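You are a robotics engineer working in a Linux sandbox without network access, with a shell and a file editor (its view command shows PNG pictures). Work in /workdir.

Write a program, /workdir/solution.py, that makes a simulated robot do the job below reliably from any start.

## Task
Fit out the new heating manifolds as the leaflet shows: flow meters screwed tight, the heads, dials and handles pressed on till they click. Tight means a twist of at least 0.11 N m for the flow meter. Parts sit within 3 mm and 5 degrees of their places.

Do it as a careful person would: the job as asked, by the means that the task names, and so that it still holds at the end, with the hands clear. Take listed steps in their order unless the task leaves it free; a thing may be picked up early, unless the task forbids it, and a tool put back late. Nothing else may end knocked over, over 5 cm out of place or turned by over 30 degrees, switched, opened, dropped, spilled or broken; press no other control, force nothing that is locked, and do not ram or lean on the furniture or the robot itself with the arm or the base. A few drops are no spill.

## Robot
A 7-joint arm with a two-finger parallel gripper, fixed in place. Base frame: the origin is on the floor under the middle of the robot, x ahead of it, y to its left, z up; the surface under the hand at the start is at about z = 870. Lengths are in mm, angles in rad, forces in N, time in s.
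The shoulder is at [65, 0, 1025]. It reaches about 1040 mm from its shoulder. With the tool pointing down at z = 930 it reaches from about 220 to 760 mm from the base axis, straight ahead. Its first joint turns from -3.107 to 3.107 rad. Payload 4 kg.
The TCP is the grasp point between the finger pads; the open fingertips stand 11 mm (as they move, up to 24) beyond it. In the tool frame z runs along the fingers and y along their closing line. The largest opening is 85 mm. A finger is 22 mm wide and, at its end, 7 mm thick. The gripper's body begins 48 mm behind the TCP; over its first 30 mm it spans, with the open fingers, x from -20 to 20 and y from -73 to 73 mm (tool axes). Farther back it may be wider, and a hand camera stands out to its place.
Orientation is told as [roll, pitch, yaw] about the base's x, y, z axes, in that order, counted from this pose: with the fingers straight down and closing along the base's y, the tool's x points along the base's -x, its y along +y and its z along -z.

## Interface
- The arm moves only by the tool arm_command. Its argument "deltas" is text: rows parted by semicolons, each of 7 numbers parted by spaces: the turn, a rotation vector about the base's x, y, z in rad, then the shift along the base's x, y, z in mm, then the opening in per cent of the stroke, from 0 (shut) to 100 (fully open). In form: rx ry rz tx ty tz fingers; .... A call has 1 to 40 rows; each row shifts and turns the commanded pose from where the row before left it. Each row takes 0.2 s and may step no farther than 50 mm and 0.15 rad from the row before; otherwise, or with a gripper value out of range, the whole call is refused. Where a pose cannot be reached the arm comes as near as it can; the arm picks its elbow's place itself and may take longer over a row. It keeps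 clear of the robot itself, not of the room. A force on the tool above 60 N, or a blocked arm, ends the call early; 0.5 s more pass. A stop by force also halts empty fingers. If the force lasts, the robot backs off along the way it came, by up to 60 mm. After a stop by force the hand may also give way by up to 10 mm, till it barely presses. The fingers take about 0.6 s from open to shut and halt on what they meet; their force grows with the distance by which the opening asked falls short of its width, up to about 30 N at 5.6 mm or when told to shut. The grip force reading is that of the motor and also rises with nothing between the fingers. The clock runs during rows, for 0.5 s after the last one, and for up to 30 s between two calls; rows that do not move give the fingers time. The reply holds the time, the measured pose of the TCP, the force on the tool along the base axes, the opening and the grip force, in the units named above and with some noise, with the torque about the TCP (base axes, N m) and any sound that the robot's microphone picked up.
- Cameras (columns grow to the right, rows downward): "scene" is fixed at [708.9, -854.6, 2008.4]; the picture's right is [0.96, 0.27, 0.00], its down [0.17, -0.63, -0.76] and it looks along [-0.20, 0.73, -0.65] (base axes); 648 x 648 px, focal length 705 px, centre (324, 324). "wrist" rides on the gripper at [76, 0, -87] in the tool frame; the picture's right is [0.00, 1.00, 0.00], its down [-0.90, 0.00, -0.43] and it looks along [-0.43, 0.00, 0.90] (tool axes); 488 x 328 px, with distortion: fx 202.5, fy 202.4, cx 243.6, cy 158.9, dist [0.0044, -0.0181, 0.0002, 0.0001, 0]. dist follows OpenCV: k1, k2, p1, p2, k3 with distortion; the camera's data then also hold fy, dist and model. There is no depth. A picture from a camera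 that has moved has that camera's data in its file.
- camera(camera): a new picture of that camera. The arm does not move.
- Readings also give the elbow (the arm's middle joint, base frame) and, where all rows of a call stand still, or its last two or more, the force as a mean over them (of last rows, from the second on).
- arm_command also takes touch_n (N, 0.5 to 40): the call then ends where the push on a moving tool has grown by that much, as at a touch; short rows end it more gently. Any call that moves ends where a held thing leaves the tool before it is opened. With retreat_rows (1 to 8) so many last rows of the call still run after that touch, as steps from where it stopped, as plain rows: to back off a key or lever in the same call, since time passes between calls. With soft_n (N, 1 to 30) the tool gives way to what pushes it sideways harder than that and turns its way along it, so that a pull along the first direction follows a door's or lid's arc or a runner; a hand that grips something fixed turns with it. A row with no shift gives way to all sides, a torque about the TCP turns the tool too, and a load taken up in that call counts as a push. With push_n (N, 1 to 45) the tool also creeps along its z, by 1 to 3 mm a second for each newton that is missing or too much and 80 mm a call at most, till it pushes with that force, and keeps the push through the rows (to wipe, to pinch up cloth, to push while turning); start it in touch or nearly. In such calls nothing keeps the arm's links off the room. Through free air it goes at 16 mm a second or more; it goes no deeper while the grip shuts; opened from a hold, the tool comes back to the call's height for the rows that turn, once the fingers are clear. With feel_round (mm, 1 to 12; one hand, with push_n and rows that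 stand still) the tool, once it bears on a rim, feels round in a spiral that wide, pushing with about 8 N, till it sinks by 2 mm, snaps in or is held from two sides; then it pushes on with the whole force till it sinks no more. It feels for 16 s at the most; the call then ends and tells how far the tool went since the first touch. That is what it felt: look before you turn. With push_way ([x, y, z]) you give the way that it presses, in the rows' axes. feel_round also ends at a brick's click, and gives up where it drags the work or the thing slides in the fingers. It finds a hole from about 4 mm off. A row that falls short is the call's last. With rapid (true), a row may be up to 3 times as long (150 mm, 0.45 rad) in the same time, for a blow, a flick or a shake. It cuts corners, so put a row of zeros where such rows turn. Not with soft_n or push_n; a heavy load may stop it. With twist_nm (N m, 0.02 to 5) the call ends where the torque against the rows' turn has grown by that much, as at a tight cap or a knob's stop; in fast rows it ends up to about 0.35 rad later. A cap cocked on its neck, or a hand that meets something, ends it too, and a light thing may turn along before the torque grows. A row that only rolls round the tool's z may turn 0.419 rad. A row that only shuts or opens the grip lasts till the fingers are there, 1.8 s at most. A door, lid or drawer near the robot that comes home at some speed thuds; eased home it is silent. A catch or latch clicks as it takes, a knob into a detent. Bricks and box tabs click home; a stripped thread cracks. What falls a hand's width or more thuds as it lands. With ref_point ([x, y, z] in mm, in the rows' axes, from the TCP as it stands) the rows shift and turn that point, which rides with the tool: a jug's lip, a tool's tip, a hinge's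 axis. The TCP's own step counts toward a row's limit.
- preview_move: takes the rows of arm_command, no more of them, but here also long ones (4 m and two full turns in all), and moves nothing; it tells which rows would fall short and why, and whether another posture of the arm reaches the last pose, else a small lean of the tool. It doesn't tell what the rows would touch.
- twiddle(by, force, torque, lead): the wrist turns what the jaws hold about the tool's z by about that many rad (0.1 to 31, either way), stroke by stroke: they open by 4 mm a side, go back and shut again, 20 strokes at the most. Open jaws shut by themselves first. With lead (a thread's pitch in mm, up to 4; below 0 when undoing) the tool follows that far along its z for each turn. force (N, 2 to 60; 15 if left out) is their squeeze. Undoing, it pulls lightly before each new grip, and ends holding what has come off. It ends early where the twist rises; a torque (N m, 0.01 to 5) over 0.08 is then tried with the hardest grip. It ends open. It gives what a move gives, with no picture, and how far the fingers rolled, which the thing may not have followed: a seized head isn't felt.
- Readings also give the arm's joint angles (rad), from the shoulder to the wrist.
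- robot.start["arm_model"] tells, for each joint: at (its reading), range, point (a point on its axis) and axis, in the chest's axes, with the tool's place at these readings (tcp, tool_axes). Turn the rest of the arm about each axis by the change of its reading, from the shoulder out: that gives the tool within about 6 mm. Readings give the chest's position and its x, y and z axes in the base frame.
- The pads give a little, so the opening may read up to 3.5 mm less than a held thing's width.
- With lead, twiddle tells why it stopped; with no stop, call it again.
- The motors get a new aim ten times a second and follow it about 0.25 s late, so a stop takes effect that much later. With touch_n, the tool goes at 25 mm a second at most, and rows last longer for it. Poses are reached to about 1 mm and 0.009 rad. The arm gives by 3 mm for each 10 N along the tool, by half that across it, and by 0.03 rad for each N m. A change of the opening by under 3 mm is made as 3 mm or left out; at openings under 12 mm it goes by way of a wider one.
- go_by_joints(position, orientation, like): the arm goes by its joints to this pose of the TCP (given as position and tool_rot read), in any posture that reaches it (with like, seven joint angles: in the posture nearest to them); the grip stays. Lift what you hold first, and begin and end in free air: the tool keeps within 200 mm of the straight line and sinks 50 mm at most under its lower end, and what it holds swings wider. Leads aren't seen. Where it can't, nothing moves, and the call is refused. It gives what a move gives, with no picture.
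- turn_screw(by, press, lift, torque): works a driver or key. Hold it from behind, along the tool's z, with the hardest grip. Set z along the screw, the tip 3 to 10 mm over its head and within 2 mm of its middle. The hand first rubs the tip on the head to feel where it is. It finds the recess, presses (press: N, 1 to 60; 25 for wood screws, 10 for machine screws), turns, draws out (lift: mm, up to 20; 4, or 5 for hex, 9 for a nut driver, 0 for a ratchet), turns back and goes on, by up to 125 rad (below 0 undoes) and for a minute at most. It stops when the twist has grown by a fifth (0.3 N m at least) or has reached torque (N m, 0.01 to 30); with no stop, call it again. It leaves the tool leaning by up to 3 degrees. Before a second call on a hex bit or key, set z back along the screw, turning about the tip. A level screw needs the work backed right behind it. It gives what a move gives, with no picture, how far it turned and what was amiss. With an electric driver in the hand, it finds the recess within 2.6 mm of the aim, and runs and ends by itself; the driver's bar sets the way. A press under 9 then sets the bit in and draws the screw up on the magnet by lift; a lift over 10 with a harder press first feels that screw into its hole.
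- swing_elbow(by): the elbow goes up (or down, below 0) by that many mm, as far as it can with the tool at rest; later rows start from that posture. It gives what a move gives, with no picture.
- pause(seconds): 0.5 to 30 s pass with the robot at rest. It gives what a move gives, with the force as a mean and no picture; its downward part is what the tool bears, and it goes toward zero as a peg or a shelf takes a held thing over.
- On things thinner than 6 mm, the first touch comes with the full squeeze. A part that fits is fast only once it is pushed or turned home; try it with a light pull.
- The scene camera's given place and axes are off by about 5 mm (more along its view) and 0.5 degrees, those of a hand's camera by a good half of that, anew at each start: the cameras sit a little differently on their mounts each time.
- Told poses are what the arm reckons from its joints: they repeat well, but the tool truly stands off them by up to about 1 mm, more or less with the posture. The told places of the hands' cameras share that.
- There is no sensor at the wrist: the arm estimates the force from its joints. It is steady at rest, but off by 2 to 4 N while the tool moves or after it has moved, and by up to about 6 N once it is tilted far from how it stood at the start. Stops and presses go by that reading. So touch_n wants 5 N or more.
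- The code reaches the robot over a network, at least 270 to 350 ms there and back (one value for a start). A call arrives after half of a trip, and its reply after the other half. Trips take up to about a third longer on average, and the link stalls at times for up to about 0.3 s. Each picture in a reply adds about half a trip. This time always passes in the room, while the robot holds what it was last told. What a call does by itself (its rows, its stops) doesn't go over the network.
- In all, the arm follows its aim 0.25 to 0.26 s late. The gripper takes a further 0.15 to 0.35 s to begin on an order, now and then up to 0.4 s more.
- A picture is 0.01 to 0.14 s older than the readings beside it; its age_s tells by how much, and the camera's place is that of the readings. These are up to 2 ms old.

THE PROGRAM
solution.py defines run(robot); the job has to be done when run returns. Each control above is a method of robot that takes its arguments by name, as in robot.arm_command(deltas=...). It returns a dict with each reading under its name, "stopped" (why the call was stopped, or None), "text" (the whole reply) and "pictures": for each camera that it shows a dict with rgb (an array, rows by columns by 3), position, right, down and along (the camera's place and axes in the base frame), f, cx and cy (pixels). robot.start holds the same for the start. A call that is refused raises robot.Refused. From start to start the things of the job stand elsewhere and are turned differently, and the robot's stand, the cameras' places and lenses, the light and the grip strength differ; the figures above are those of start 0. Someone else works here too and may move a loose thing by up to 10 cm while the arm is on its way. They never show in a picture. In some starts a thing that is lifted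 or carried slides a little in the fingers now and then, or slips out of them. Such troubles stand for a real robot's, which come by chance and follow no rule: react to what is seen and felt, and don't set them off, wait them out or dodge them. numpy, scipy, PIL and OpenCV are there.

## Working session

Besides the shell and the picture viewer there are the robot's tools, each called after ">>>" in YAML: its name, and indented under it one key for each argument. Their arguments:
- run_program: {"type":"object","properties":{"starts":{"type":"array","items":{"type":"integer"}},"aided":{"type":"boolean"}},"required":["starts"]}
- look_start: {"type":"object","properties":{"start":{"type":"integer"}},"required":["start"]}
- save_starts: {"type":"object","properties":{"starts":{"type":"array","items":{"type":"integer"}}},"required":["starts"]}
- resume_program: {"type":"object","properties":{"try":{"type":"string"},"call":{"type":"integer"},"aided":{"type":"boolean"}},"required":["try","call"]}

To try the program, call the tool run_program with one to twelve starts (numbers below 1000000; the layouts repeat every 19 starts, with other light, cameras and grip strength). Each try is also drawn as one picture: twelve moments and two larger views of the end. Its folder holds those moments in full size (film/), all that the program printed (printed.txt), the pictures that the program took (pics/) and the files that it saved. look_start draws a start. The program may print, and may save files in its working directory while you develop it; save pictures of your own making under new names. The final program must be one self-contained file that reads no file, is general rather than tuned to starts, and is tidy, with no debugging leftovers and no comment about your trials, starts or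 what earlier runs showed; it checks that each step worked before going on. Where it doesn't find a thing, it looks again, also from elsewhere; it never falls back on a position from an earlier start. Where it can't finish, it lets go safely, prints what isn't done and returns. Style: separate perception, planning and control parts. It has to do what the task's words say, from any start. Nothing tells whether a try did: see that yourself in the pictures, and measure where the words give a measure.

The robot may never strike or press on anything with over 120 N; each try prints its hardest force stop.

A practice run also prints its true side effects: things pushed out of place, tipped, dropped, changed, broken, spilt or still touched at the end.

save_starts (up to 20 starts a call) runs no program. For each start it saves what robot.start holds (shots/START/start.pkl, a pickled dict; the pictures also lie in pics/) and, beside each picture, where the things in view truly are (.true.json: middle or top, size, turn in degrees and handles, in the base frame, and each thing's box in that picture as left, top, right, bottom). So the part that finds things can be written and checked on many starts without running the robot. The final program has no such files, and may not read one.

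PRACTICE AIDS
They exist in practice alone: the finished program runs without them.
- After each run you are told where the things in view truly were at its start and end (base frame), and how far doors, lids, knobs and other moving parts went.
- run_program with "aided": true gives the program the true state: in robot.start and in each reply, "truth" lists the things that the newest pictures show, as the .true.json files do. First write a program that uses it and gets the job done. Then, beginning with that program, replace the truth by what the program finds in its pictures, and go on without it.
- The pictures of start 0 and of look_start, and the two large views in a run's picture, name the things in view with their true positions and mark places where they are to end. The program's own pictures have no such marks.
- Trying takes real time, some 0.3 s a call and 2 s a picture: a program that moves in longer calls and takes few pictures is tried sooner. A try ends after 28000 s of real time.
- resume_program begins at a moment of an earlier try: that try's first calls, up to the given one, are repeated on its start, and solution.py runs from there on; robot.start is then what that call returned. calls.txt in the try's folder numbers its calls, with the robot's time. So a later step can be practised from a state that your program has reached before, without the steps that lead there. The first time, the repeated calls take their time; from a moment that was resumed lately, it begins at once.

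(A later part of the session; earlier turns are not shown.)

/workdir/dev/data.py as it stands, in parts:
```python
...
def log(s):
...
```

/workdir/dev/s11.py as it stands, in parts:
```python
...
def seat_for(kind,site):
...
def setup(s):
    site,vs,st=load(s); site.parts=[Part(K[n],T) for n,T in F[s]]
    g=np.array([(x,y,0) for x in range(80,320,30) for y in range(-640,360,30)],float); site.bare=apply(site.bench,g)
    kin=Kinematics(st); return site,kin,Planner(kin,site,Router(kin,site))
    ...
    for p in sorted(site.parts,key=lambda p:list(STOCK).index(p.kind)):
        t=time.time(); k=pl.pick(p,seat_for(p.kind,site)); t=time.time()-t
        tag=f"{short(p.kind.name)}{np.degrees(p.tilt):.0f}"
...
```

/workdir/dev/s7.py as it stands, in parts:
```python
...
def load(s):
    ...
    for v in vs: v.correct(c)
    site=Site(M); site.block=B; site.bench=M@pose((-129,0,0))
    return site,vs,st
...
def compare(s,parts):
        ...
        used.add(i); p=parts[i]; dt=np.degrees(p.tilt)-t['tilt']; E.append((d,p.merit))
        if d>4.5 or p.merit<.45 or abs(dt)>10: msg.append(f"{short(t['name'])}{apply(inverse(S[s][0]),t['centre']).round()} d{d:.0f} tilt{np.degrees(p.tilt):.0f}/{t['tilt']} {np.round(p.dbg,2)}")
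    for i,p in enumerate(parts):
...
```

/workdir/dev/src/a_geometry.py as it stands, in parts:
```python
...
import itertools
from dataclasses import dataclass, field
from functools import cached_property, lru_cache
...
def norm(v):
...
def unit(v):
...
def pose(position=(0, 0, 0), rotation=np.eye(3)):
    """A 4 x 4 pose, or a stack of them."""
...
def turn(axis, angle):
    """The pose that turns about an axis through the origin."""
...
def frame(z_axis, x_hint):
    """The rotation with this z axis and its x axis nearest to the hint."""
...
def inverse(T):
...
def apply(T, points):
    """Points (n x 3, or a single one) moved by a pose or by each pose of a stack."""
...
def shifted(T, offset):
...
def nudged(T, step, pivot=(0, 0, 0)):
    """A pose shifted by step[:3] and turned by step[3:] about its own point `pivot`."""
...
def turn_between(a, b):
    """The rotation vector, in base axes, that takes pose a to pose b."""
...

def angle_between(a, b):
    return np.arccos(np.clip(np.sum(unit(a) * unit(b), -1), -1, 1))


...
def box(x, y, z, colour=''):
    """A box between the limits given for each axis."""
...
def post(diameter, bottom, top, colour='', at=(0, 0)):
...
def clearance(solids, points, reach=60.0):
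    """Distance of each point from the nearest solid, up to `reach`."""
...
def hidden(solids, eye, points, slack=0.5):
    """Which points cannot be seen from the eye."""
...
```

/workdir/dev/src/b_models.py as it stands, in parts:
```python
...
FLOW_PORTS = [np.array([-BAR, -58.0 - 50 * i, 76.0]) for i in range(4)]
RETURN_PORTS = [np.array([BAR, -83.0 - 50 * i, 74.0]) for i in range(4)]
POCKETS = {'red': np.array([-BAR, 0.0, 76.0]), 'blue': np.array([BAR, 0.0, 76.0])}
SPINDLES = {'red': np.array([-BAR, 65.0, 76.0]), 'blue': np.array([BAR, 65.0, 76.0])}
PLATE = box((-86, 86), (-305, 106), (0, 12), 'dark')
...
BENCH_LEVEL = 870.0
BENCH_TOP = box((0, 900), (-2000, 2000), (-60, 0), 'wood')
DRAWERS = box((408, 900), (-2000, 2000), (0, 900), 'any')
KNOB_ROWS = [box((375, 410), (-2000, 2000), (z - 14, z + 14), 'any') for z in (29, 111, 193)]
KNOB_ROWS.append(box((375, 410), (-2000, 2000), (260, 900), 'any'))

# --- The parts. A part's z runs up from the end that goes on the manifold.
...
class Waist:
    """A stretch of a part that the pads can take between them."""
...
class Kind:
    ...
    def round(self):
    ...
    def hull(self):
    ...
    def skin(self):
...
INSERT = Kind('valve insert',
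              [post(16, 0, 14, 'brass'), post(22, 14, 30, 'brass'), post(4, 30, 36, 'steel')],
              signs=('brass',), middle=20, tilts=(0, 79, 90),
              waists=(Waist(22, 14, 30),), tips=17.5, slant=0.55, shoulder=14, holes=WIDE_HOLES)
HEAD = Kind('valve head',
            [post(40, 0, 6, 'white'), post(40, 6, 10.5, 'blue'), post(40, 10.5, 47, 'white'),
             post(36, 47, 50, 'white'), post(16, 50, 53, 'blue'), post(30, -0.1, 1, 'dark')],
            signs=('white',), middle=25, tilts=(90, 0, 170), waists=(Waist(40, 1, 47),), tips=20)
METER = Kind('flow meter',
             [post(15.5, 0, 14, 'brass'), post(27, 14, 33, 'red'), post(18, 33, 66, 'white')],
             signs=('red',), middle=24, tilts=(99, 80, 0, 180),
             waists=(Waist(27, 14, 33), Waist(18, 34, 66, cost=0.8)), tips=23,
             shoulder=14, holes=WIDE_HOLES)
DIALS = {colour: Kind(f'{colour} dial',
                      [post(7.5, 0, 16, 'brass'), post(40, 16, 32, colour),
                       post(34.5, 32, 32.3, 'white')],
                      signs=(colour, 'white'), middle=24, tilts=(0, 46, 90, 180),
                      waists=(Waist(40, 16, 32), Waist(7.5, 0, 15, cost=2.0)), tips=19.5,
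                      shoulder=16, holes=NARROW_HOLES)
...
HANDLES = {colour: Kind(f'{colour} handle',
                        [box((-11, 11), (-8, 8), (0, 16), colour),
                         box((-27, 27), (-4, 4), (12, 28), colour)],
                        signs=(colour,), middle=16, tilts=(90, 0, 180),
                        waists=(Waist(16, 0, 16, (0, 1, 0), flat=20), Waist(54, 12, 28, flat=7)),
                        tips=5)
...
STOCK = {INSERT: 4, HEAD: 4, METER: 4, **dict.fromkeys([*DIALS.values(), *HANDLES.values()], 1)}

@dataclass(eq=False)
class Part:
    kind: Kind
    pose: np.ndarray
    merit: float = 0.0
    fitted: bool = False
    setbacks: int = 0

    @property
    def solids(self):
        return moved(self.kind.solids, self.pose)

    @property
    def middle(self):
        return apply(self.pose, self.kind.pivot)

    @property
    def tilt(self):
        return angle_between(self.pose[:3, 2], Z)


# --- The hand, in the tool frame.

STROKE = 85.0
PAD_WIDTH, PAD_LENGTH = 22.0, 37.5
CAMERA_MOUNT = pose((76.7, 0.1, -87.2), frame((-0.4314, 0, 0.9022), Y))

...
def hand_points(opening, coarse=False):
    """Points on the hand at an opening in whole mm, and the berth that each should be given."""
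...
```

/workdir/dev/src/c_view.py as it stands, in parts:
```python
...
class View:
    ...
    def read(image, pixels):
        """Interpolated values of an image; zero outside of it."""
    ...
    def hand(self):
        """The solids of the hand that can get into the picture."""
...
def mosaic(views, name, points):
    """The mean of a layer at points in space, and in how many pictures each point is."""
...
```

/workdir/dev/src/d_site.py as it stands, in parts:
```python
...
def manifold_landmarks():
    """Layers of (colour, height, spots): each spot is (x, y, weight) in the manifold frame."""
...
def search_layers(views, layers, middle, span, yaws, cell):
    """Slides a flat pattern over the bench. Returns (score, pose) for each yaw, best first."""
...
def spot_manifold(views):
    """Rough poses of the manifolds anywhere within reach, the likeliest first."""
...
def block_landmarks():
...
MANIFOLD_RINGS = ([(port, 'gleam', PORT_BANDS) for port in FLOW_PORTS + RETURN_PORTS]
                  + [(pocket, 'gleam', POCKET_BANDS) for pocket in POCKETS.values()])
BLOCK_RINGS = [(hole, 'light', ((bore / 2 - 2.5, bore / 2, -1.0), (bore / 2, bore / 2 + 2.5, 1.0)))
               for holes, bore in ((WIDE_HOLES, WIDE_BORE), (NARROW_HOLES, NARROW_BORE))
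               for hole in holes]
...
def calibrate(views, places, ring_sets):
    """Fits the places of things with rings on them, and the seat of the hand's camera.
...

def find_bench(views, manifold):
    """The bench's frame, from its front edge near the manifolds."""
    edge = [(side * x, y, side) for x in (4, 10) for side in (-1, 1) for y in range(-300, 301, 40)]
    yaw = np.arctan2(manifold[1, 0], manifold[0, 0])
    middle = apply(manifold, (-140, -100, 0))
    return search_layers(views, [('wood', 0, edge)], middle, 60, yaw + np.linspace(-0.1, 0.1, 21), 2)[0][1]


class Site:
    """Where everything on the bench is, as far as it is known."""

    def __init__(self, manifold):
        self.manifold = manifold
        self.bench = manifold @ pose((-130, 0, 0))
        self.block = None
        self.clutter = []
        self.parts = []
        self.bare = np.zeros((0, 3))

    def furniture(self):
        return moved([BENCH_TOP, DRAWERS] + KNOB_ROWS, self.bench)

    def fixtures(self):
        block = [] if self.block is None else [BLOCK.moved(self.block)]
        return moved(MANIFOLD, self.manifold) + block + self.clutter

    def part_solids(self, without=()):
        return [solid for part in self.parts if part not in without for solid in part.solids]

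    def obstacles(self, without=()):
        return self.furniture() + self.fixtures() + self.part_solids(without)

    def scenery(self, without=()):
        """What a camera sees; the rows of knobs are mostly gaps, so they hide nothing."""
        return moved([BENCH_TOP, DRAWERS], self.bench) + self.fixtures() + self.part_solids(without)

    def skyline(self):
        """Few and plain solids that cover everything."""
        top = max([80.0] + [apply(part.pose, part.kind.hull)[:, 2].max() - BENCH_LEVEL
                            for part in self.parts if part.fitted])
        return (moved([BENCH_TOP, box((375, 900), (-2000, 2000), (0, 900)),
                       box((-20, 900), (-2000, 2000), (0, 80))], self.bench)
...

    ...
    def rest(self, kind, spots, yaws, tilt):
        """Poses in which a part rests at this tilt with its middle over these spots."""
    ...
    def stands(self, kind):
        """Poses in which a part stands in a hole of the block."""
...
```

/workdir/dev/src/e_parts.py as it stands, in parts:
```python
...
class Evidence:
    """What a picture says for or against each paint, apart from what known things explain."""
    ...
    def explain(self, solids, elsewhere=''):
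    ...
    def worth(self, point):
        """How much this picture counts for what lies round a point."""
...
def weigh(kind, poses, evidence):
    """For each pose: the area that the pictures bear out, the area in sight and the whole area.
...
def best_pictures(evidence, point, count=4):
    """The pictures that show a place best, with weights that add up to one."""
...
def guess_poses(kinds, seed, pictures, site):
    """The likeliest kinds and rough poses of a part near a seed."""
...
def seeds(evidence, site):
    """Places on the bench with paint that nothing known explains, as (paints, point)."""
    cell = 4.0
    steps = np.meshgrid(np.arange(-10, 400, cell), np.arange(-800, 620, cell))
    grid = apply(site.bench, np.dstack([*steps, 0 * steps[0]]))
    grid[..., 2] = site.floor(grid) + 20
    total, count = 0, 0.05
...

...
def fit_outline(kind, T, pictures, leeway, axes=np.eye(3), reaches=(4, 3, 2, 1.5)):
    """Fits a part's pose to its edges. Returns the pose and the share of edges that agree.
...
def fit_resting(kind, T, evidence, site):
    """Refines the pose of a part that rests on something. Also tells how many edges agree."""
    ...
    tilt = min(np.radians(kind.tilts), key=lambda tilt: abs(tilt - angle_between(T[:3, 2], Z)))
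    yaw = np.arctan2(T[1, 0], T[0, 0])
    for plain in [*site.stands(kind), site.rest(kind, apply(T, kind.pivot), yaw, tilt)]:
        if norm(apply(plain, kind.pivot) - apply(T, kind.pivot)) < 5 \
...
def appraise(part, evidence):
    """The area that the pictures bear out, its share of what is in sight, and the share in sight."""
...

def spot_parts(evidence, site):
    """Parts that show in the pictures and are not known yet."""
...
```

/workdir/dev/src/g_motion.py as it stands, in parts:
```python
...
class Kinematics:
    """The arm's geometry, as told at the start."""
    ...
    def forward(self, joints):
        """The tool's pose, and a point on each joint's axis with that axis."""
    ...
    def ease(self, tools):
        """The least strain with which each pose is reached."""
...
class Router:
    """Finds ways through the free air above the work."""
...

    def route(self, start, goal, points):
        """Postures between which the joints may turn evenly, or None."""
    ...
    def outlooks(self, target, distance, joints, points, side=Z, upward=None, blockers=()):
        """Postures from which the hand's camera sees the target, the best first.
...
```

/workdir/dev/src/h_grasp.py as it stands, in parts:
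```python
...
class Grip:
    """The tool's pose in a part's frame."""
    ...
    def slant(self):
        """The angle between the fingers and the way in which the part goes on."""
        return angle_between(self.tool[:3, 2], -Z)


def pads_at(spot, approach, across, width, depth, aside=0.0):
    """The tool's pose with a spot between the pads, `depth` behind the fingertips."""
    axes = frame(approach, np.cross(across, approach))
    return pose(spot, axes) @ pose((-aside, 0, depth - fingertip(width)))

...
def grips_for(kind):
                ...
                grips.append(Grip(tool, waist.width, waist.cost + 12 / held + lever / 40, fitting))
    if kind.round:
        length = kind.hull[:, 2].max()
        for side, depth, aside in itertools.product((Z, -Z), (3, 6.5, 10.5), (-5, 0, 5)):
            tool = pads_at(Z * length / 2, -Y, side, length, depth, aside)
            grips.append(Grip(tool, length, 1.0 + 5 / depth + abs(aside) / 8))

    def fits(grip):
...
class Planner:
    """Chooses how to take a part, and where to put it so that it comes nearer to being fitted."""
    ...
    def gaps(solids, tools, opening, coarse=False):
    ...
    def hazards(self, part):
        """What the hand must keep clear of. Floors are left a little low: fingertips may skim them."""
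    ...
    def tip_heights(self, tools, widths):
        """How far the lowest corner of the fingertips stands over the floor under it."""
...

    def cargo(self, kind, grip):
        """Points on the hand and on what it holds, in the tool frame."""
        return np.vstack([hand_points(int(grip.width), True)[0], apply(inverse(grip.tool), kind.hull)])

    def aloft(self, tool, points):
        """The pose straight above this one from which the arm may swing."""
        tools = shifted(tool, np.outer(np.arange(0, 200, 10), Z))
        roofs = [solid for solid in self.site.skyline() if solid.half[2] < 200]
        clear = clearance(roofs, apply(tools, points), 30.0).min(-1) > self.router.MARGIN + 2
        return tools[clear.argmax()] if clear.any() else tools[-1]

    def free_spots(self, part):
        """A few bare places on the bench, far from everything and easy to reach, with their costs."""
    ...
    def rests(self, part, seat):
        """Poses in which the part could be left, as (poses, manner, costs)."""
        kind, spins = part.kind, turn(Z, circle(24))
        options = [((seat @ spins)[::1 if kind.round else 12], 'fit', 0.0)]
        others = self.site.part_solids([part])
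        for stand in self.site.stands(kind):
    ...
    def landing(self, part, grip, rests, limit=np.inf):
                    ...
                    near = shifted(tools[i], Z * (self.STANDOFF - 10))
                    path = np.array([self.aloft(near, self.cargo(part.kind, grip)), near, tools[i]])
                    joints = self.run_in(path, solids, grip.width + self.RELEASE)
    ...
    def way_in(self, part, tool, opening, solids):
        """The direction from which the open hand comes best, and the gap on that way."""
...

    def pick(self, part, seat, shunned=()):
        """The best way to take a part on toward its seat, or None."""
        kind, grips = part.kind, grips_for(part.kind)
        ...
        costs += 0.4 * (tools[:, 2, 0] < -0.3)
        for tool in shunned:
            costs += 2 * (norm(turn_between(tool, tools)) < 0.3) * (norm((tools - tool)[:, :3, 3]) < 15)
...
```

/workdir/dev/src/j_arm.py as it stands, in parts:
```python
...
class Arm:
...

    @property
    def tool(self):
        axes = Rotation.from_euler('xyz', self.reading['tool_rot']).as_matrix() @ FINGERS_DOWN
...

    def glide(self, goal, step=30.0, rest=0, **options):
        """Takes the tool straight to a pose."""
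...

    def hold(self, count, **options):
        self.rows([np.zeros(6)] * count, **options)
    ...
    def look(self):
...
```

View /workdir/dev/a.png

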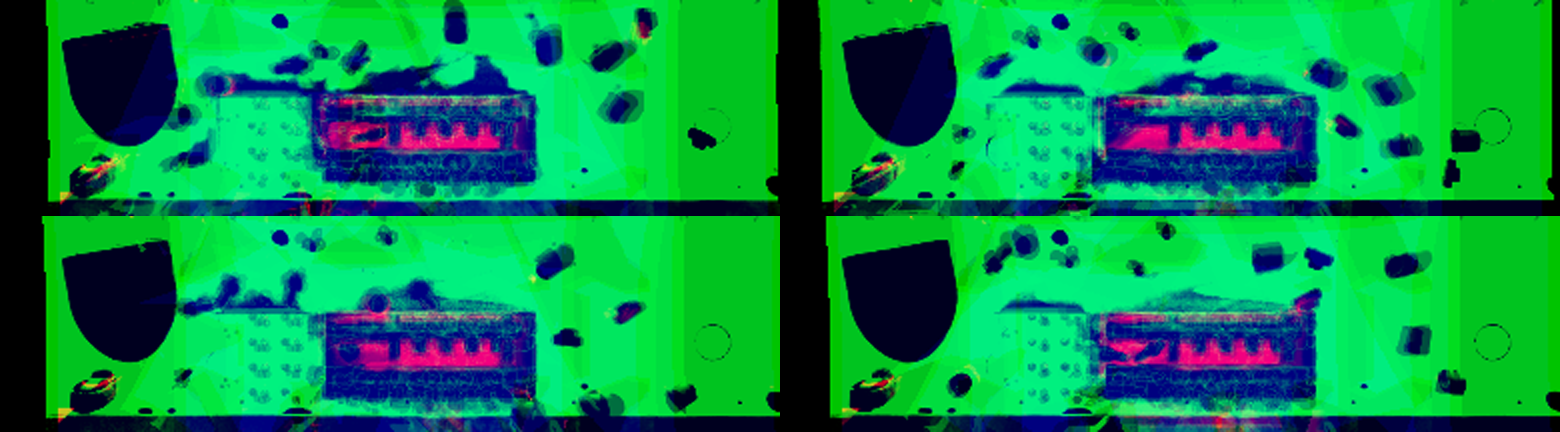

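```bash
cd /workdir && python3 - <<'EOF'
p='dev/src/d_site.py'; s=open(p).read()
a=s.index('def find_bench'); b=s.index('class Site:')
s=s[:a]+'''def find_bench(views, manifold):
    """The bench's frame, from its front edge, which runs roughly along the manifolds."""
    edge = [(side * x, y, side) for x in (3, 8) for side in (-1, 1) for y in range(-600, 601, 20)]
    yaws = yaw_of(manifold) + np.linspace(-0.06, 0.06, 25)
    middle = apply(manifold, PLATE.pose[:3, 3])
    bench = search_layers(views, [('wood', 0, edge)], middle - 140 * manifold[:3, 0], 50, yaws, 2)[0][1]
    return bench @ pose(apply(inverse(bench), middle) * Y)


def bench_grid(bench, cell):
    """Points all over the stretch of the bench that the arm can reach."""
    x, y = np.meshgrid(np.arange(0, BENCH_DEPTH + 20, cell), np.arange(-700, 701, cell))
    return apply(bench, np.dstack([x, y, 0 * x]))


def find_clutter(views, site):
    """Posts that stand for foreign things. A dark patch too wide for a tool is taken for a mat."""
    cell = 4.0
    grid = bench_grid(site.bench, cell)
    known = site.fixtures() + site.part_solids()
    dark = (mosaic(views, 'dark', grid)[0] > 0.4) & (clearance(known, grid) > 25)
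    labels, count = ndimage.label(ndimage.binary_opening(dark, np.ones((5, 5))))
    posts = []
    for patch in (grid[labels == label] for label in range(1, count + 1)):
        middle = patch.mean(0)
        if 1500 < len(patch) * cell ** 2 < 12000 and clearance(site.fixtures(), middle, 200.0) > 150:
            width = 2 * norm(patch - middle).max()
            posts.append(post(width, BENCH_LEVEL, BENCH_LEVEL + 75, 'any', middle[:2]))
    return posts


def find_bare(views, site):
    """Spots on the bench with nothing but wood, or loose parts, round them."""
    cell = 10.0
    grid = bench_grid(site.bench, cell)
    bare = (mosaic(views, 'wood', grid)[0] > 0.5) | (clearance(site.part_solids(), grid) < 30)
    bare = ndimage.uniform_filter(bare.astype(float), 11, mode='constant') > 0.85
    return grid[::2, 7::2][bare[::2, 7::2]]


'''+s[b:]
s=s.replace('''        self.bare = np.zeros((0, 3))

''','''        self.bare = np.zeros((0, 3))

    @property
    def loose(self):
        return [part for part in self.parts if not part.fitted]

    def wanted(self):
        """The kinds of which some are still to be fitted."""
        return [kind for kind, count in STOCK.items()
                if sum(part.fitted and part.kind is kind for part in self.parts) < count]

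''')
s=s.replace("self.bench = manifold @ pose((-130, 0, 0))","self.bench = manifold @ pose(PLATE.pose[:3, 3] * Y - 130 * X)")
s=s.replace("box((375, 900), (-2000, 2000), (0, 900)),","box((BENCH_DEPTH, 900), (-2000, 2000), (0, 900)),")
open(p,'w').write(s)

p='dev/src/b_models.py'; s=open(p).read()
s=s.replace('''DRAWERS = box((408, 900), (-2000, 2000), (0, 900), 'any')
KNOB_ROWS = [box((375, 410), (-2000, 2000), (z - 14, z + 14), 'any') for z in (29, 111, 193)]
KNOB_ROWS.append(box((375, 410), (-2000, 2000), (260, 900), 'any'))
''','''BENCH_DEPTH = 376.0     # as far as the knobs of the drawers at its back
DRAWERS = box((BENCH_DEPTH + 33, 900), (-2000, 2000), (0, 900), 'any')
KNOB_ROWS = [box((BENCH_DEPTH, BENCH_DEPTH + 35), (-2000, 2000), heights, 'any')
             for heights in ((15, 43), (97, 125), (179, 207), (260, 900))]
''')
s=s.replace('''    fitted: bool = False
    setbacks: int = 0
''','''    fitted: bool = False
    setbacks: int = 0
    shunned: list = field(default_factory=list)     # poses of the tool in which a grip failed
''')
s=s.replace('''# --- The hand, in the tool frame.
''','''@dataclass(eq=False)
class Seat:
    """A place on the manifolds. `base` is the seat that has to be filled before it."""
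    kind: Kind
    pose: np.ndarray
    base: 'Seat' = None
    filled: bool = False


def seats_on(manifold):
    """All seats, in the order of the leaflet."""
    inserts = [Seat(INSERT, manifold @ pose(port - Z * INSERT.shoulder)) for port in RETURN_PORTS]
    heads = [Seat(HEAD, manifold @ pose(port - Z * 6), base) for port, base in zip(RETURN_PORTS, inserts)]
    meters = [Seat(METER, manifold @ pose(port - Z * METER.shoulder)) for port in FLOW_PORTS]
    dials = [Seat(kind, manifold @ pose(POCKETS[colour] - Z * kind.shoulder))
             for colour, kind in DIALS.items()]
    handles = [Seat(kind, manifold @ pose(SPINDLES[colour] - Z * 10) @ turn(Z, np.pi / 2))
               for colour, kind in HANDLES.items()]
    return inserts + heads + meters + dials + handles


# --- The hand, in the tool frame.
''')
s=s.replace("CAMERA_MOUNT = pose((76.7, 0.1, -87.2), frame((-0.4314, 0, 0.9022), Y))","CAMERA_MOUNT = pose((76, 0, -87), frame((-0.43, 0, 0.903), Y))")
s=s.replace('''waists=(Waist(16, 0, 16, (0, 1, 0), flat=20), Waist(54, 12, 28, flat=7)),''','''waists=(Waist(16, 0, 16, (0, 1, 0), flat=20), Waist(54, 12, 28, flat=7),
                                Waist(22, 0, 11, flat=14)),''')
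open(p,'w').write(s)

p='dev/src/a_geometry.py'; s=open(p).read()
s=s.replace('''def angle_between(a, b):''','''def yaw_of(T):
    return np.arctan2(T[1, 0], T[0, 0])


def angle_between(a, b):''')
open(p,'w').write(s)

p='dev/src/e_parts.py'; s=open(p).read()
s=s.replace('''    steps = np.meshgrid(np.arange(-10, 400, cell), np.arange(-800, 620, cell))
    grid = apply(site.bench, np.dstack([*steps, 0 * steps[0]]))
''','''    grid = bench_grid(site.bench, cell)
''')
s=s.replace('''    yaw = np.arctan2(T[1, 0], T[0, 0])
    for plain in [*site.stands(kind), site.rest(kind, apply(T, kind.pivot), yaw, tilt)]:''','''    for plain in [*site.stands(kind), site.rest(kind, apply(T, kind.pivot), yaw_of(T), tilt)]:''')
a=s.index('def spot_parts')
s=s[:a]+'''def spot_parts(evidence, site, hints=()):
    """Parts that show in the pictures and are not known yet. Hints are parts seen there before."""
    found = []
    for paints, seed in seeds(evidence, site):
        pictures = best_pictures(evidence, seed)
        taken = [solid for part in found for solid in part.solids]
        kinds = [kind for kind in site.wanted() if paints & set(kind.signs)]
        if not pictures or not kinds or clearance(taken, seed) < 6:
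            continue
        guesses = guess_poses(kinds, seed, pictures, site)
        guesses += [(hint.kind, hint.pose) for hint in hints
                    if hint.kind in kinds and clearance(hint.solids, seed) < 10]
        options = []
        for kind, T in guesses:
            part = Part(kind, *fit_resting(kind, T, evidence, site))
            gain, share, in_sight = appraise(part, evidence)
            others = site.fixtures() + site.part_solids() + taken
            buried = np.mean(clearance(others, apply(part.pose, kind.skin[kind.skin[:, 2] > 14])) < -3)
            if share > 0.05 and part.merit > 0.36 and in_sight > 0.3 and buried < 0.15:
                options.append((gain * part.merit ** 2, part))
        if options:
            found.append(max(options, key=lambda option: option[0])[1])
            for picture in evidence:
                picture.explain(found[-1].solids)
    return found


def review(views, site):
    """Brings the loose parts of the site in line with new pictures, and returns their evidence."""
    loose = site.loose
    evidence = [Evidence(view, site.scenery(loose)) for view in views]
    doubted = []
    for part in loose:
        others = site.part_solids([part])
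        clear = [picture for picture in evidence if picture.worth(part.middle) > 0.1
                 and hidden(others, picture.view.eye, apply(part.pose, part.kind.hull)).mean() < 0.3]
        if clear:
            _, share, in_sight = appraise(part, clear)
            close = max(picture.worth(part.middle) for picture in clear) > 0.5
            if in_sight > 0.6 and (close or share < -0.2):
                doubted.append(part)
    site.parts = [part for part in site.parts if part not in doubted]
    bare_depths = [picture.depth for picture in evidence]
    for picture in evidence:
        picture.explain([solid for part in site.loose for solid in part.solids])
    for part in spot_parts(evidence, site, doubted):
        same = [old for old in doubted if old.kind is part.kind and norm(old.middle - part.middle) < 25]
        if same:
            same[0].pose, same[0].merit, part = part.pose, part.merit, same[0]
            doubted.remove(part)
        site.parts.append(part)


def track(part, views, site):
    """A part's pose refined in new pictures: None if it is not there, unchanged if it is hidden."""
    kind, evidence = part.kind, [Evidence(view, site.scenery([part])) for view in views]
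    if appraise(part, evidence[-1:])[2] < 0.3:
        return part.pose
    for chosen in (evidence[-1:], evidence):
        seen = Part(kind, *fit_resting(kind, part.pose, chosen, site))
        if seen.merit < 0.3 or appraise(seen, chosen)[1] < 0 or norm(seen.middle - part.middle) > 6:
            return None
    swing = np.cross(part.pose[:3, 2], seen.pose[:3, 2]) if kind.round else turn_between(part.pose, seen.pose)
    return nudged(part.pose, np.r_[seen.middle - part.middle, swing], kind.pivot)


def fit_in_hand(kind, T, view):
    """The pose of a held part, which may have slid or turned between the pads, and its merit."""
    picture, axes = Evidence(view, []), view.tool[:3, :3]
    slides = np.arange(-12, 13, 2.0)
    steps = np.array([np.r_[axes @ (x, 0, z), axes[:, 1] * angle] for x in slides for z in slides
                      for angle in np.arange(-0.6, 0.61, 0.15)])
    poses = nudged(T, steps, kind.pivot)
    gains = weigh(kind, poses, [(1.0, picture)])[0]
    fits = [fit_outline(kind, guess, [picture], (3, 0.5, 3, 0.02, 0.1, 0.02), axes, (5, 3, 2, 1.5))
            for guess in (T, poses[gains.argmax()])]
    return fits[1] if fits[1][1] > 1.1 * fits[0][1] + 0.03 else fits[0]
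'''
s=s.replace("    bare_depths = [picture.depth for picture in evidence]\n","").replace("new pictures, and returns their evidence.","new pictures.")
open(p,'w').write(s)

p='dev/src/h_grasp.py'; s=open(p).read()
s=s.replace('''    if kind.round:
        length = kind.hull[:, 2].max()
        for side, depth, aside in itertools.product((Z, -Z), (3, 6.5, 10.5), (-5, 0, 5)):
            tool = pads_at(Z * length / 2, -Y, side, length, depth, aside)
            grips.append(Grip(tool, length, 1.0 + 5 / depth + abs(aside) / 8))
''','''    length = kind.hull[:, 2].max()
    for side, depth, aside in itertools.product((Z, -Z), (0.5, 3, 5.5, 10), (-5, 0, 5)):
        tool = pads_at(Z * length / 2, -Y, side, length, depth, aside)
        grips.append(Grip(tool, length, 1.0 + 10 / (depth + 3) + abs(aside) / 8))
''')
s=s.replace('''        options = [((seat @ spins)[::1 if kind.round else 12], 'fit', 0.0)]
''','''        options = [] if seat is None else [((seat.pose @ spins)[::1 if kind.round else 12], 'fit', 0.0)]
''')
s=s.replace("def pick(self, part, seat, shunned=()):","def pick(self, part, seat):").replace("for tool in shunned:","for tool in part.shunned:")
s=s.replace('"""The best way to take a part on toward its seat, or None."""','"""The best way to take a part on toward its seat (or, with none, out of the way), or None."""')
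a=s.index('    def aloft(self'); b=s.index('    def free_spots')
s=s[:a]+s[b:]
s=s.replace("self.aloft(","self.router.aloft(")
s=s.replace('''    def cargo(self, kind, grip):
        """Points on the hand and on what it holds, in the tool frame."""
        return np.vstack([hand_points(int(grip.width), True)[0], apply(inverse(grip.tool), kind.hull)])

''','')
s=s.replace("self.cargo(part.kind, grip)","grip.cargo(part.kind)")
s=s.replace('''        return angle_between(self.tool[:3, 2], -Z)

''','''        return angle_between(self.tool[:3, 2], -Z)

    def cargo(self, kind):
        """Points on the hand and on what it holds, in the tool frame."""
        return np.vstack([hand_points(int(self.width), True)[0], apply(inverse(self.tool), kind.hull)])

''',1)
open(p,'w').write(s)

p='dev/src/g_motion.py'; s=open(p).read()
s=s.replace('''    def route(self, start''','''    def aloft(self, tool, points):
        """The pose straight above this one from which the arm may swing."""
        tools = shifted(tool, np.outer(np.arange(0, 200, 10), Z))
        roofs = [solid for solid in self.site.skyline() if solid.half[2] < 200]
        clear = clearance(roofs, apply(tools, points), 30.0).min(-1) > self.MARGIN + 2
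        return tools[clear.argmax()] if clear.any() else tools[-1]

    def route(self, start''')
open(p,'w').write(s)

p='dev/src/j_arm.py'; s=open(p).read()
a=s.index('    def glide'); b=s.index('    def hold')
s=s[:a]+'''    def glide(self, *goals, step=30.0, **options):
        """Takes the tool in straight lines through these poses, by at most `step` for each row."""
        changes = [np.r_[turn_between(a, b), (b - a)[:3, 3]] for a, b in zip((self.tool, *goals), goals)]
        counts = np.array([max(norm(change[:3]) / 0.1, norm(change[3:]) / step, 1) for change in changes])
        counts = np.ceil(counts * min(1, (40 - len(goals)) / counts.sum())).astype(int)
        self.rows([change / count for change, count in zip(changes, counts) for _ in range(count)],
                  **options)

    def shift(self, offset, **options):
        self.glide(shifted(self.tool, offset), **options)

'''+s[b:]
s+='''

class Pilot:
    """Takes the arm through free air."""

    def __init__(self, arm, router):
        self.arm, self.router, self.kinematics = arm, router, router.kinematics
        self.cargo = None

    @property
    def points(self):
        """What rides with the tool."""
        return hand_points(round(self.arm.asked), True)[0] if self.cargo is None else self.cargo

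    def rise(self):
        goal = self.router.aloft(self.arm.tool, self.points)
        if goal[2, 3] > self.arm.tool[2, 3]:
            self.arm.glide(goal)

    def travel(self, posture):
        """Takes the arm to a posture."""
        self.rise()
        route = self.router.route(self.arm.joints, posture, self.points)
        if route is None:
            raise Trouble('no way through the air')
        for goal in route:
            try:
                self.swing(goal, 1.1)
            except Trouble:
                self.swing(goal, 0.35)

    def swing(self, goal, stride):
        start = self.arm.joints
        count = int(np.abs(goal - start).max() / stride) + 1
        for joints in np.linspace(start, goal, count + 1)[1:]:
            self.arm.swing(self.kinematics.forward(joints)[0], joints)
            if self.arm.stopped:
                raise Trouble(f'the arm was stopped: {self.arm.stopped}')

    def approach(self, posture, path):
        """Goes to the head of a path, and along it to the pose close by its end."""
        self.travel(posture)
        self.arm.glide(path[0], path[1])
        if self.arm.stopped or norm((self.arm.tool - path[1])[:3, 3]) > 6:
            raise Trouble('the hand did not get there')

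    def view(self, target, distance, side=Z, upward=None, blockers=()):
        """Takes a picture of a point, or returns None if there is no place to take it from."""
        self.rise()
        postures = self.router.outlooks(target, distance, self.arm.joints, self.points, side, upward, blockers)
        for posture in itertools.islice(postures, 0, 20, 4):
            try:
                self.travel(posture)
                return self.arm.look()
            except Trouble:
                continue
        return None
'''
open(p,'w').write(s)
EOF
cat > dev/src/k_skills.py <<'EOF'


# =============================================================================
# Control: looking round, taking, setting down and fastening
# =============================================================================

class Lookout:
    """Moves the hand's camera about and keeps the site up to date."""

    # Target in the manifolds' frame, distance, the camera's side, and the picture's upward way.
    MANIFOLD_VIEWS = [((0, -170, 60), 190, Z, -Y), ((0, -110, 60), 200, Z + 0.6 * X, Y),
                      ((0, 20, 50), 190, Z, X), ((0, 210, 20), 210, Z + 0.5 * X, -Y),
                      ((0, 230, 20), 220, Z, Y)]

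    def __init__(self, pilot, site):
        self.pilot, self.arm, self.site = pilot, pilot.arm, site
        self.sweeps = 0

    def views_of(self, frame_pose, outlooks):
        axes = frame_pose[:3, :3]
        views = [self.pilot.view(apply(frame_pose, target), distance, axes @ side, axes @ upward)
                 for target, distance, side, upward in outlooks]
        return [view for view in views if view]

    def find_manifolds(self):
        """Finds the manifolds from afar and makes sure of them from above. Returns that picture."""
        site, shoulder = self.site, self.pilot.kinematics.shoulder
        for _ in range(2):
            for _, guess in spot_manifold([self.arm.look_from_afar()]):
                if guess[:3, 0] @ (guess[:3, 3] - shoulder) > 0:
                    site.place(guess)
                    views = self.views_of(guess, [((0, -100, 40), 300, Z, X)])
                    if views and self.settle(views, manifold_landmarks(), guess, 60)[0] > 7:
                        return views
        raise Trouble('the manifolds were not found')

    @staticmethod
    def settle(views, landmarks, guess, span):
        return search_layers(views, landmarks, guess[:2, 3], span, yaw_of(guess) + np.arange(-8, 9) * 0.025, 2)[0]

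    def set_up(self):
        """Measures the manifolds, the block and the bench, and finds the parts."""
        site, views = self.site, self.find_manifolds()
        site.place(self.settle(views, manifold_landmarks(), site.manifold, 60)[1])
        views += self.views_of(site.manifold, self.MANIFOLD_VIEWS)
        manifold = self.settle(views, manifold_landmarks(), site.manifold, 20)[1]
        block = self.settle(views, block_landmarks(), manifold @ pose((0, 165, 0)), 90)[1]
        (manifold, site.block), self.arm.correction, counts = calibrate(
            views, [manifold, block], [MANIFOLD_RINGS, BLOCK_RINGS])
        if min(counts) < 8:
            raise Trouble('the manifolds and the block could not be measured')
        site.place(manifold)
        for view in views:
            view.layers.clear()
        views += self.sweep()
        site.bench = find_bench(views, manifold)
        review(views, site)
        site.clutter, site.bare = find_clutter(views, site), find_bare(views, site)

    def sweep(self):
        """Pictures along the bench, in turn over its front and its back; anew from other places."""
        self.sweeps += 1
        return self.views_of(self.site.bench, [
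            (((40, 280)[(i + self.sweeps) % 2], y, 0), 280, Z, Y * np.sign(y))
            for i, y in enumerate(np.linspace(550, -550, 10))])

    def search(self):
        review(self.sweep(), self.site)

    def inspect(self, point, side=Z, without=()):
        """Looks closely at a place, and returns the pictures."""
        view = self.pilot.view(point, 165, side, blockers=self.site.scenery(without))
        if view is None:
            return []
        review([view], self.site)
        return [view]


class Hand:
    """Takes parts, sets them down and fastens them."""

    TOUCH = 7.0

    def __init__(self, pilot, planner, site):
        self.pilot, self.arm, self.planner, self.site = pilot, pilot.arm, planner, site

    def take(self, part, pick, views):
        """Picks a part up, and returns the grip that came of it."""
        arm, planned = self.arm, part.pose
        arm.set_opening(pick.opening)
        self.pilot.approach(pick.posture, pick.path)
        view = arm.look()
        seen = track(part, views + [view], self.site)
        if seen is None:
            review([view], self.site)
            raise Trouble(f'the {part.kind.name} is not where it was')
        part.pose = seen
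        near, tool = self.planner.adjusted(part, pick, seen @ inverse(planned))
        if tool is None:
            raise Trouble('the way in is not clear')
        arm.glide(near)
        arm.glide(tool, step=5, touch_n=self.TOUCH + 1)
        if norm((arm.tool - tool)[:3, 3]) > 4:
            part.shunned.append(tool)
            arm.glide(near, step=10)
            raise Trouble('the fingers met something')
        if arm.stopped:
            arm.shift(unit((near - tool)[:3, 3]) * 1.5)
        arm.set_opening(0)
        if abs(arm.opening - pick.grip.width) > 4:
            part.shunned.append(tool)
            arm.set_opening(pick.opening)
            arm.glide(near, step=10)
            raise Trouble(f'the grip on the {part.kind.name} failed')
        offset = apply(inverse(seen @ pick.grip.tool), arm.tool[:3, 3]) * (1, 0, 1)
        grip = replace(pick.grip, tool=pick.grip.tool @ pose(offset))
        self.site.parts.remove(part)
        self.pilot.cargo = grip.cargo(part.kind)
        arm.shift(pick.way_out * self.planner.STANDOFF, step=10)
        return grip

    def hold_of(self, part, grip):
        """The grip as it is now."""
        arm, kind = self.arm, part.kind
        if arm.opening < 0.5 * grip.width:
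            raise Trouble(f'the {kind.name} slipped out')
        expected = arm.tool @ inverse(grip.tool)
        seen, merit = fit_in_hand(kind, expected, arm.look())
        slide, swing = norm(apply(seen - expected, kind.pivot)), norm(turn_between(expected, seen))
        if merit < 0.3 or (slide < 1.5 and swing < 0.06):
            return grip
        return replace(grip, tool=inverse(seen) @ arm.tool)

    def carry(self, part, grip, landing, seat):
        """Brings the held part close by where it is to go. Returns the grip and that landing."""
        for _ in range(3):
            self.pilot.approach(landing.posture, landing.path)
            before, grip = grip, self.hold_of(part, grip)
            self.pilot.cargo = grip.cargo(part.kind)
            if self.planner.still_lands(part, grip, before, landing):
                break
            landing = self.planner.landing(part, grip, self.planner.rests(part, seat)) or landing
        return grip, landing

    def lower(self, tool, beyond):
        """Lowers the tool gently to a pose, or a little beyond. Returns how far short it touched."""
        arm = self.arm
        arm.glide(shifted(tool, Z * 24))
        arm.glide(shifted(tool, -Z * beyond), step=2.5, touch_n=self.TOUCH)
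        return self.short_of(tool)

    def short_of(self, tool):
        return self.arm.tool[2, 3] - tool[2, 3]

    def feel_in(self, force):
        self.arm.hold(5, push_n=force, push_way=[0, 0, -1], feel_round=4)

    def press(self, force, rows=8):
        self.arm.hold(rows, push_n=force, push_way=[0, 0, -1])

    def let_go(self, part, grip):
        """Opens the fingers and draws them off the part."""
        arm = self.arm
        self.pilot.cargo = None
        arm.set_opening(grip.width + self.planner.RELEASE)
        arm.shift(self.planner.way_off(part, arm.tool, arm.asked), step=10)

    def set_down(self, part, grip, landing):
        """Leaves the held part on the bench or in the block."""
        tool = landing.pose @ grip.tool
        if self.lower(tool, 3) > 6 and landing.manner == 'hole':
            self.feel_in(10)
        part.pose = landing.pose
        self.site.parts.append(part)
        self.let_go(part, grip)

    def fit(self, part, grip, landing):
        """Puts the held part on its seat and makes it fast."""
        arm, kind, tool = self.arm, part.kind, landing.pose @ grip.tool
        short = self.lower(tool, 3)
        print('   lowered', round(short, 1), arm.stopped, arm.heard, arm.force)
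        if short > max(0.7 * kind.shoulder, 8):
            self.feel_in(10)
            print('   felt', round(self.short_of(tool), 1), arm.reading['text'][-300:])
        if kind is METER:
            for _ in range(6):
                arm.send('twiddle', by=12, force=20, torque=0.16, lead=1.5)
                print('   twiddle', round(self.short_of(tool), 1), arm.reading['text'][:600])
                if arm.stopped:
                    break
        elif kind is not INSERT:
            self.press(22)
            print('   pressed', round(self.short_of(tool), 1), arm.heard, arm.force)
            arm.shift(Z * 4)
        part.pose, part.fitted = landing.pose, True
        self.site.parts.append(part)
        self.let_go(part, grip)


# =============================================================================
# The job
# =============================================================================

class Job:
    def __init__(self, robot):
        self.arm, self.site = Arm(robot), Site()
        kinematics = Kinematics(robot.start)
        router = Router(kinematics, self.site)
        self.planner = Planner(kinematics, self.site, router)
        self.pilot = Pilot(self.arm, router)
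        self.lookout = Lookout(self.pilot, self.site)
        self.hand = Hand(self.pilot, self.planner, self.site)
        self.seats = []

    def advance(self, part, seat):
        """Takes a part one step nearer to its seat."""
        views = self.lookout.inspect(part.middle, without=[part])
        if part not in self.site.parts:
            raise Trouble(f'the {part.kind.name} is not where it was')
        pick = self.planner.pick(part, seat)
        if pick is None:
            part.setbacks += 2
            raise Trouble(f'no grip on the {part.kind.name}')
        grip = self.hand.take(part, pick, views)
        grip, landing = self.hand.carry(part, grip, pick.landing, seat)
        if landing.manner == 'fit':
            self.hand.fit(part, grip, landing)
            seat.filled = True
        else:
            self.hand.set_down(part, grip, landing)
        self.arm.look()

    def fill(self, seat):
        for _ in range(8):
            parts = [part for part in self.site.loose if part.kind is seat.kind]
            if not parts:
                self.lookout.search()
                continue
            part = min(parts, key=lambda part: part.setbacks + 2 * (part.tilt > 0.3) - part.merit)
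            try:
                self.advance(part, seat)
            except Trouble as trouble:
                print(trouble)
                part.setbacks += 1
                self.pilot.cargo = None
            if seat.filled:
                return
EOF
python3 - <<'EOF'
p='/workdir/dev/src/a_geometry.py'; s=open(p).read()
s=s.replace("from dataclasses import dataclass, field","from dataclasses import dataclass, field, replace")
open(p,'w').write(s)
p='/workdir/dev/src/d_site.py'; s=open(p).read()
s=s.replace('''    def __init__(self, manifold):
        self.manifold = manifold
        self.bench = manifold @ pose(PLATE.pose[:3, 3] * Y - 130 * X)
        self.block = None
''','''    def __init__(self):
        self.manifold = self.bench = self.block = None
''')
s=s.replace('''    @property
    def loose(self):''','''    def place(self, manifold):
        """Notes where the manifolds are; until it is measured, the bench is guessed from that."""
        self.manifold = manifold
        self.bench = manifold @ pose(PLATE.pose[:3, 3] * Y - 130 * X)

    @property
    def loose(self):''')
open(p,'w').write(s)
p='/workdir/dev/src/h_grasp.py'; s=open(p).read()
s+='''
    def adjusted(self, part, pick, change):
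        """The last two poses of a pick's path once the part is known better, or (None, None)."""
        tool = change @ pick.path[2]
        tool = shifted(tool, Z * max(1.2 - self.tip_heights(tool[None], pick.grip.width)[0], 0))
        if self.gaps(self.hazards(part), tool, pick.opening) < -0.7:
            return None, None
        return shifted(tool, (pick.path[1] - pick.path[2])[:3, 3]), tool

    def still_lands(self, part, grip, before, landing):
        """Whether a landing planned for one grip will do for another."""
        tool = landing.pose @ grip.tool
        return grip is before or (
            norm(turn_between(before.tool, grip.tool)) < 0.2
            and self.gaps(self.hazards(part), tool, grip.width + self.RELEASE) > 0
            and self.tip_heights(tool[None], grip.width)[0] > 0.5
            and np.isfinite(self.kinematics.ease(tool)))

    def way_off(self, part, tool, opening):
        """The shift that draws the open fingers clear of a part."""
        way = self.way_in(part, tool, int(opening), self.hazards(part))[0]
        return way * self.STANDOFF
'''
open(p,'w').write(s)
p='/workdir/dev/s7.py'; s=open(p).read()
s=s.replace("site=Site(M); site.block=B; site.bench=M@pose((-129,0,0))","site=Site(); site.place(M); site.block=B").replace("{np.round(p.dbg,2)}","{p.merit:.2f}")
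open(p,'w').write(s)
p='/workdir/dev/s11.py'; s=open(p).read()
s=s.replace("k=pl.pick(p,seat_for(p.kind,site))","k=pl.pick(p,Seat(p.kind,seat_for(p.kind,site)))").replace("range(-640,360,30)","range(-540,460,30)")
open(p,'w').write(s)
EOF
cat > dev/rec.py <<'EOF'
import pickle, time, traceback, os
class Rec:
    """Logs every call to log.pkl (a stream of pickles)."""
    def __init__(s, robot):
        s.r = robot; s.start = robot.start; s.Refused = robot.Refused; s.f = open('log.pkl', 'wb'); s.n = 0; s.t = 0
        s.put(('start', {}, robot.start))
    def put(s, item): pickle.dump(item, s.f); s.f.flush()
    def __getattr__(s, name):
        def f(**kw):
            s.n += 1
            try: r = getattr(s.r, name)(**kw)
            except s.Refused as e:
                s.put((name, kw, 'refused ' + str(e))); raise
            s.t = r.get('time', s.t)
            s.put((name, kw, {k: v for k, v in r.items() if k != 'pictures' or name == 'camera'})); return r
        return f
def site_state(site):
    return dict(M=site.manifold, bench=site.bench, block=site.block, clutter=[(c.pose, c.half) for c in site.clutter], bare=site.bare,
                parts=[(p.kind.name, p.pose, p.merit, p.fitted) for p in site.parts])
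def instrument(job, robot):
    out = open('trace.txt', 'w')
    def say(*a): print(robot.n, '%.0fs' % robot.t, *a, file=out, flush=True)
    def where(p): return '%s%s t%.0f m%.2f' % (p.kind.name, apply(inverse(job.site.manifold), p.middle).round().astype(int).tolist(), np.degrees(p.tilt), p.merit)
    def wrap_(obj, name, before=None, after=None):
        f = getattr(obj, name)
        def g(*a, **k):
            if before: before(*a, **k)
            t = time.process_time()
            try: r = f(*a, **k)
            except Trouble as e:
                say('  TROUBLE in', name, e); raise
            if after: after(r, time.process_time() - t, *a, **k)
            return r
        setattr(obj, name, g)
    def snap(tag, **k): robot.put(('site', dict(tag=tag, **k), dict(site_state(job.site), correction=job.arm.correction)))
    def picked(k, t, part, seat, *a):
        snap('pick', part=job.site.parts.index(part), seat=seat and seat.pose)
        say(' plan', where(part), 'NONE' if k is None else 'c%.1f w%.0f/%d sl%.0f lean%.0f -> %s%.0f %s' % (k.cost, k.grip.width, k.opening, np.degrees(k.grip.slant), np.degrees(angle_between(k.path[2][:3, 2], -Z)), k.landing.manner, np.degrees(angle_between(k.landing.pose[:3, 2], Z)), apply(inverse(job.site.manifold), k.landing.pose[:3, 3]).round().astype(int).tolist()), '%.1fs' % t)
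    wrap_(job.planner, 'pick', after=picked)
    wrap_(job.lookout, 'set_up', after=lambda r, t: (snap('setup'), say('setup %.0fs' % t, (inverse(job.site.manifold) @ job.site.bench)[:2, 3].round(1), '%.2fdeg' % np.degrees(yaw_of(inverse(job.site.manifold) @ job.site.bench)), 'clutter', [(apply(inverse(job.site.manifold), c.pose[:3, 3]).round().tolist(), round(c.half[0])) for c in job.site.clutter], len(job.site.bare), '; '.join(where(p) for p in job.site.parts))))
    wrap_(job.lookout, 'search', after=lambda r, t, *a: say('search', '; '.join(where(p) for p in job.site.loose)))
    wrap_(job.hand, 'take', after=lambda r, t, p, *a: say('  took w%.1f' % job.arm.opening, where(p)))
    wrap_(job.hand, 'lower', after=lambda r, t, *a: say('  lowered %.1f' % r, job.arm.stopped and 'touch', job.arm.heard, job.arm.force))
    wrap_(job.hand, 'feel_in', after=lambda r, t, *a: say('  felt', job.arm.reading.get('the tool went since the first touch'), job.arm.stopped, job.arm.heard))
    wrap_(job, 'advance')
    fih = fit_in_hand
    def fit_in_hand_(kind, T, view, *a):
        S, m = fih(kind, T, view, *a); R = view.tool[:3, :3]
        robot.put(('inhand', dict(kind=kind.name), dict(T=T, S=S, correction=job.arm.correction)))
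        say('  inhand', (apply(S - T, kind.pivot) @ R).round(1), np.degrees(turn_between(T, S) @ R).round(1), 'm%.2f w%.1f' % (m, job.arm.opening)); return S, m
    globals()['fit_in_hand'] = fit_in_hand_
    job.say = say; globals()['say'] = say
    return say
EOF
cat dev/rec.py > dev/x1.py; cat >> dev/x1.py <<'EOF'
def run(robot):
    robot = Rec(robot); job = Job(robot); say = instrument(job, robot)
    job.lookout.set_up()
    seats = seats_on(job.site.manifold)
    for i in (8, 9, 14, 12):
        job.fill(seats[i])
    say('cpu', time.process_time())
EOF
python3 dev/build.py dev/x1.py; (for i in $(seq 60); do sleep 5; ps -eo rss,pcpu,cmd --sort=-rss | head -3 | tail -2 | cut -c1-100; done > /tmp/mon.txt 2>&1 &) ; echo ok
```

```text
ok
```

>>> run_program:
  starts: [2]

```text
start 2: the program ran to its end; ended at 883 s after 386 calls; force stops 0; side effects: none; picture: runs/012_start2/film.png
truly, at the start (base frame, mm): valve insert middle [553.0, 337.0, 888.0], turned -16.0 degrees; valve insert middle [360.0, 452.0, 888.0], turned 124.0 degrees; valve insert middle [278.0, 203.0, 888.0], turned -101.0 degrees; valve insert middle [611.0, 293.0, 888.0], turned 103.0 degrees; flow meter middle [392.0, 73.0, 915.0], turned -1.0 degrees; valve head middle [482.0, -338.0, 890.0], turned 113.0 degrees; flow meter middle [524.0, 225.0, 883.0], turned 16.0 degrees; valve head middle [387.0, -437.0, 890.0], turned -99.0 degrees; flow meter middle [546.0, 30.0, 883.0], turned -74.0 degrees; valve head middle [313.0, -479.0, 890.0], turned -158.0 degrees; flow meter middle [271.0, 353.0, 883.0], turned 101.0 degrees; valve head middle [351.0, -266.0, 890.0], turned -161.0 degrees; dial thermometer middle [423.0, 460.0, 886.0], turned -2.0 degrees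; wing handle middle [609.0, -545.0, 878.0], turned -14.0 degrees; dial thermometer middle [299.0, 473.0, 886.0], turned 150.0 degrees; wing handle middle [408.0, -588.0, 878.0], turned 157.0 degrees
truly, at the end (base frame, mm): valve insert middle [553.0, 337.0, 888.0], turned -20.0 degrees; valve insert middle [360.0, 452.0, 888.0], turned 124.0 degrees; valve insert middle [278.0, 203.0, 888.0], turned -101.0 degrees; valve insert middle [611.0, 293.0, 888.0], turned 103.0 degrees; flow meter middle [342.0, -35.0, 967.0], turned -150.0 degrees; valve head middle [482.0, -338.0, 890.0], turned 113.0 degrees; flow meter middle [373.0, 289.0, 929.0], turned 168.0 degrees; valve head middle [387.0, -437.0, 890.0], turned -99.0 degrees; valve head middle [313.0, -479.0, 890.0], turned -158.0 degrees; flow meter middle [518.0, 297.0, 883.0], turned 13.0 degrees; valve head middle [351.0, -266.0, 890.0], turned -161.0 degrees; dial thermometer middle [423.0, 460.0, 886.0], turned -2.0 degrees; dial thermometer middle [426.0, 73.0, 946.0], turned -129.0 degrees; coach screws drawer middle [746.0, 54.0, 981.0], slid to 0.0 (shut 0.0, open 160.0); brackets drawer middle [746.0, 54.0, 1063.0], slid to 0.0 (shut 0.0, open 160.0); beech dowel middle [731.0, 29.0, 1133.0], turned -94.0 degrees
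truly, parts that move: coach screws drawer slides from 0 (shut) to 160 (open) mm: 0 at the start, 0 to 0 on the way, 0 at the end; brackets drawer slides from 0 (shut) to 160 (open) mm: 0 at the start, 0 to 0 on the way, 0 at the end
the flow meter is not where it was
the flow meter is not where it was
the flow meter is not where it was
the flow meter is not where it was
the flow meter is not where it was
the flow meter slipped out
the flow meter is not where it was
the hand did not get there
   lowered 1.9 stopped in row 11: the force on the tool changed by as much as was asked; the commanded pose now lies on the row's line, as far along as the tool got  [0.4 2.  1.4]
   twiddle -0.1 time: 745.1
position: [342.0, -34.5, 984.0]
tool_rot: [-0.016, -0.009, 1.096]
ft_force: [-2.2, 0.7, -0.8]
mean force: [-2.12, 0.68, -0.98]
torque: [0.01, -0.1, -0.03]
grip_width: 39.7
finger_force: 0.1
joint angles: [-0.037, 0.005, 0.094, 2.07, -0.003, 1.049, -1.913]
elbow: [62.8, -6.0, 1446.1]
chest position: [0.1, 0.1, 1024.9]
chest axes: [[1.0, 0.0, 0.0], [0.0, 1.0, 0.0], [0.0, 0.0, 1.0]]
fingers rolled: 12.008
strokes: 5
   twiddle -1.4 time: 785.7
position: [341.7, -34.4, 982.7]
tool_rot: [-0.026, 0.012, 1.572]
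ft_force: [-1.5, 0.8, -1.0]
mean force: [-1.53, 0.79, -0.98]
torque: [-0.1, -0.06, -0.08]
grip_width: 40.3
finger_force: 0.1
joint angles: [-0.044, 0.0, 0.073, 2.082, 0.01, 1.031, -1.457]
elbow: [60.0, -4.9, 1445.9]
chest position: [0.1, 0.1, 1024.9]
chest axes: [[1.0, 0.0, 0.0], [0.0, 1.0, 0.0], [0.0, 0.0, 1.0]]
fingers rolled: 6.318
strokes: 4
stopped: the twist at the wrist rose to the torque asked for
the blue handle is not where it was
no grip on the blue handle
no grip on the blue handle
no grip on the blue handle
no grip on the blue handle
no grip on the blue handle
no grip on the blue handle
no grip on the blue handle
   lowered 10.7 stopped in row 8: the force on the tool changed by as much as was asked; the commanded pose now lies on the row's line, as far along as the tool got  [-0.8 -0.8  2. ]
   pressed -0.4 snap [-4.08 -0.75 14.39]
```

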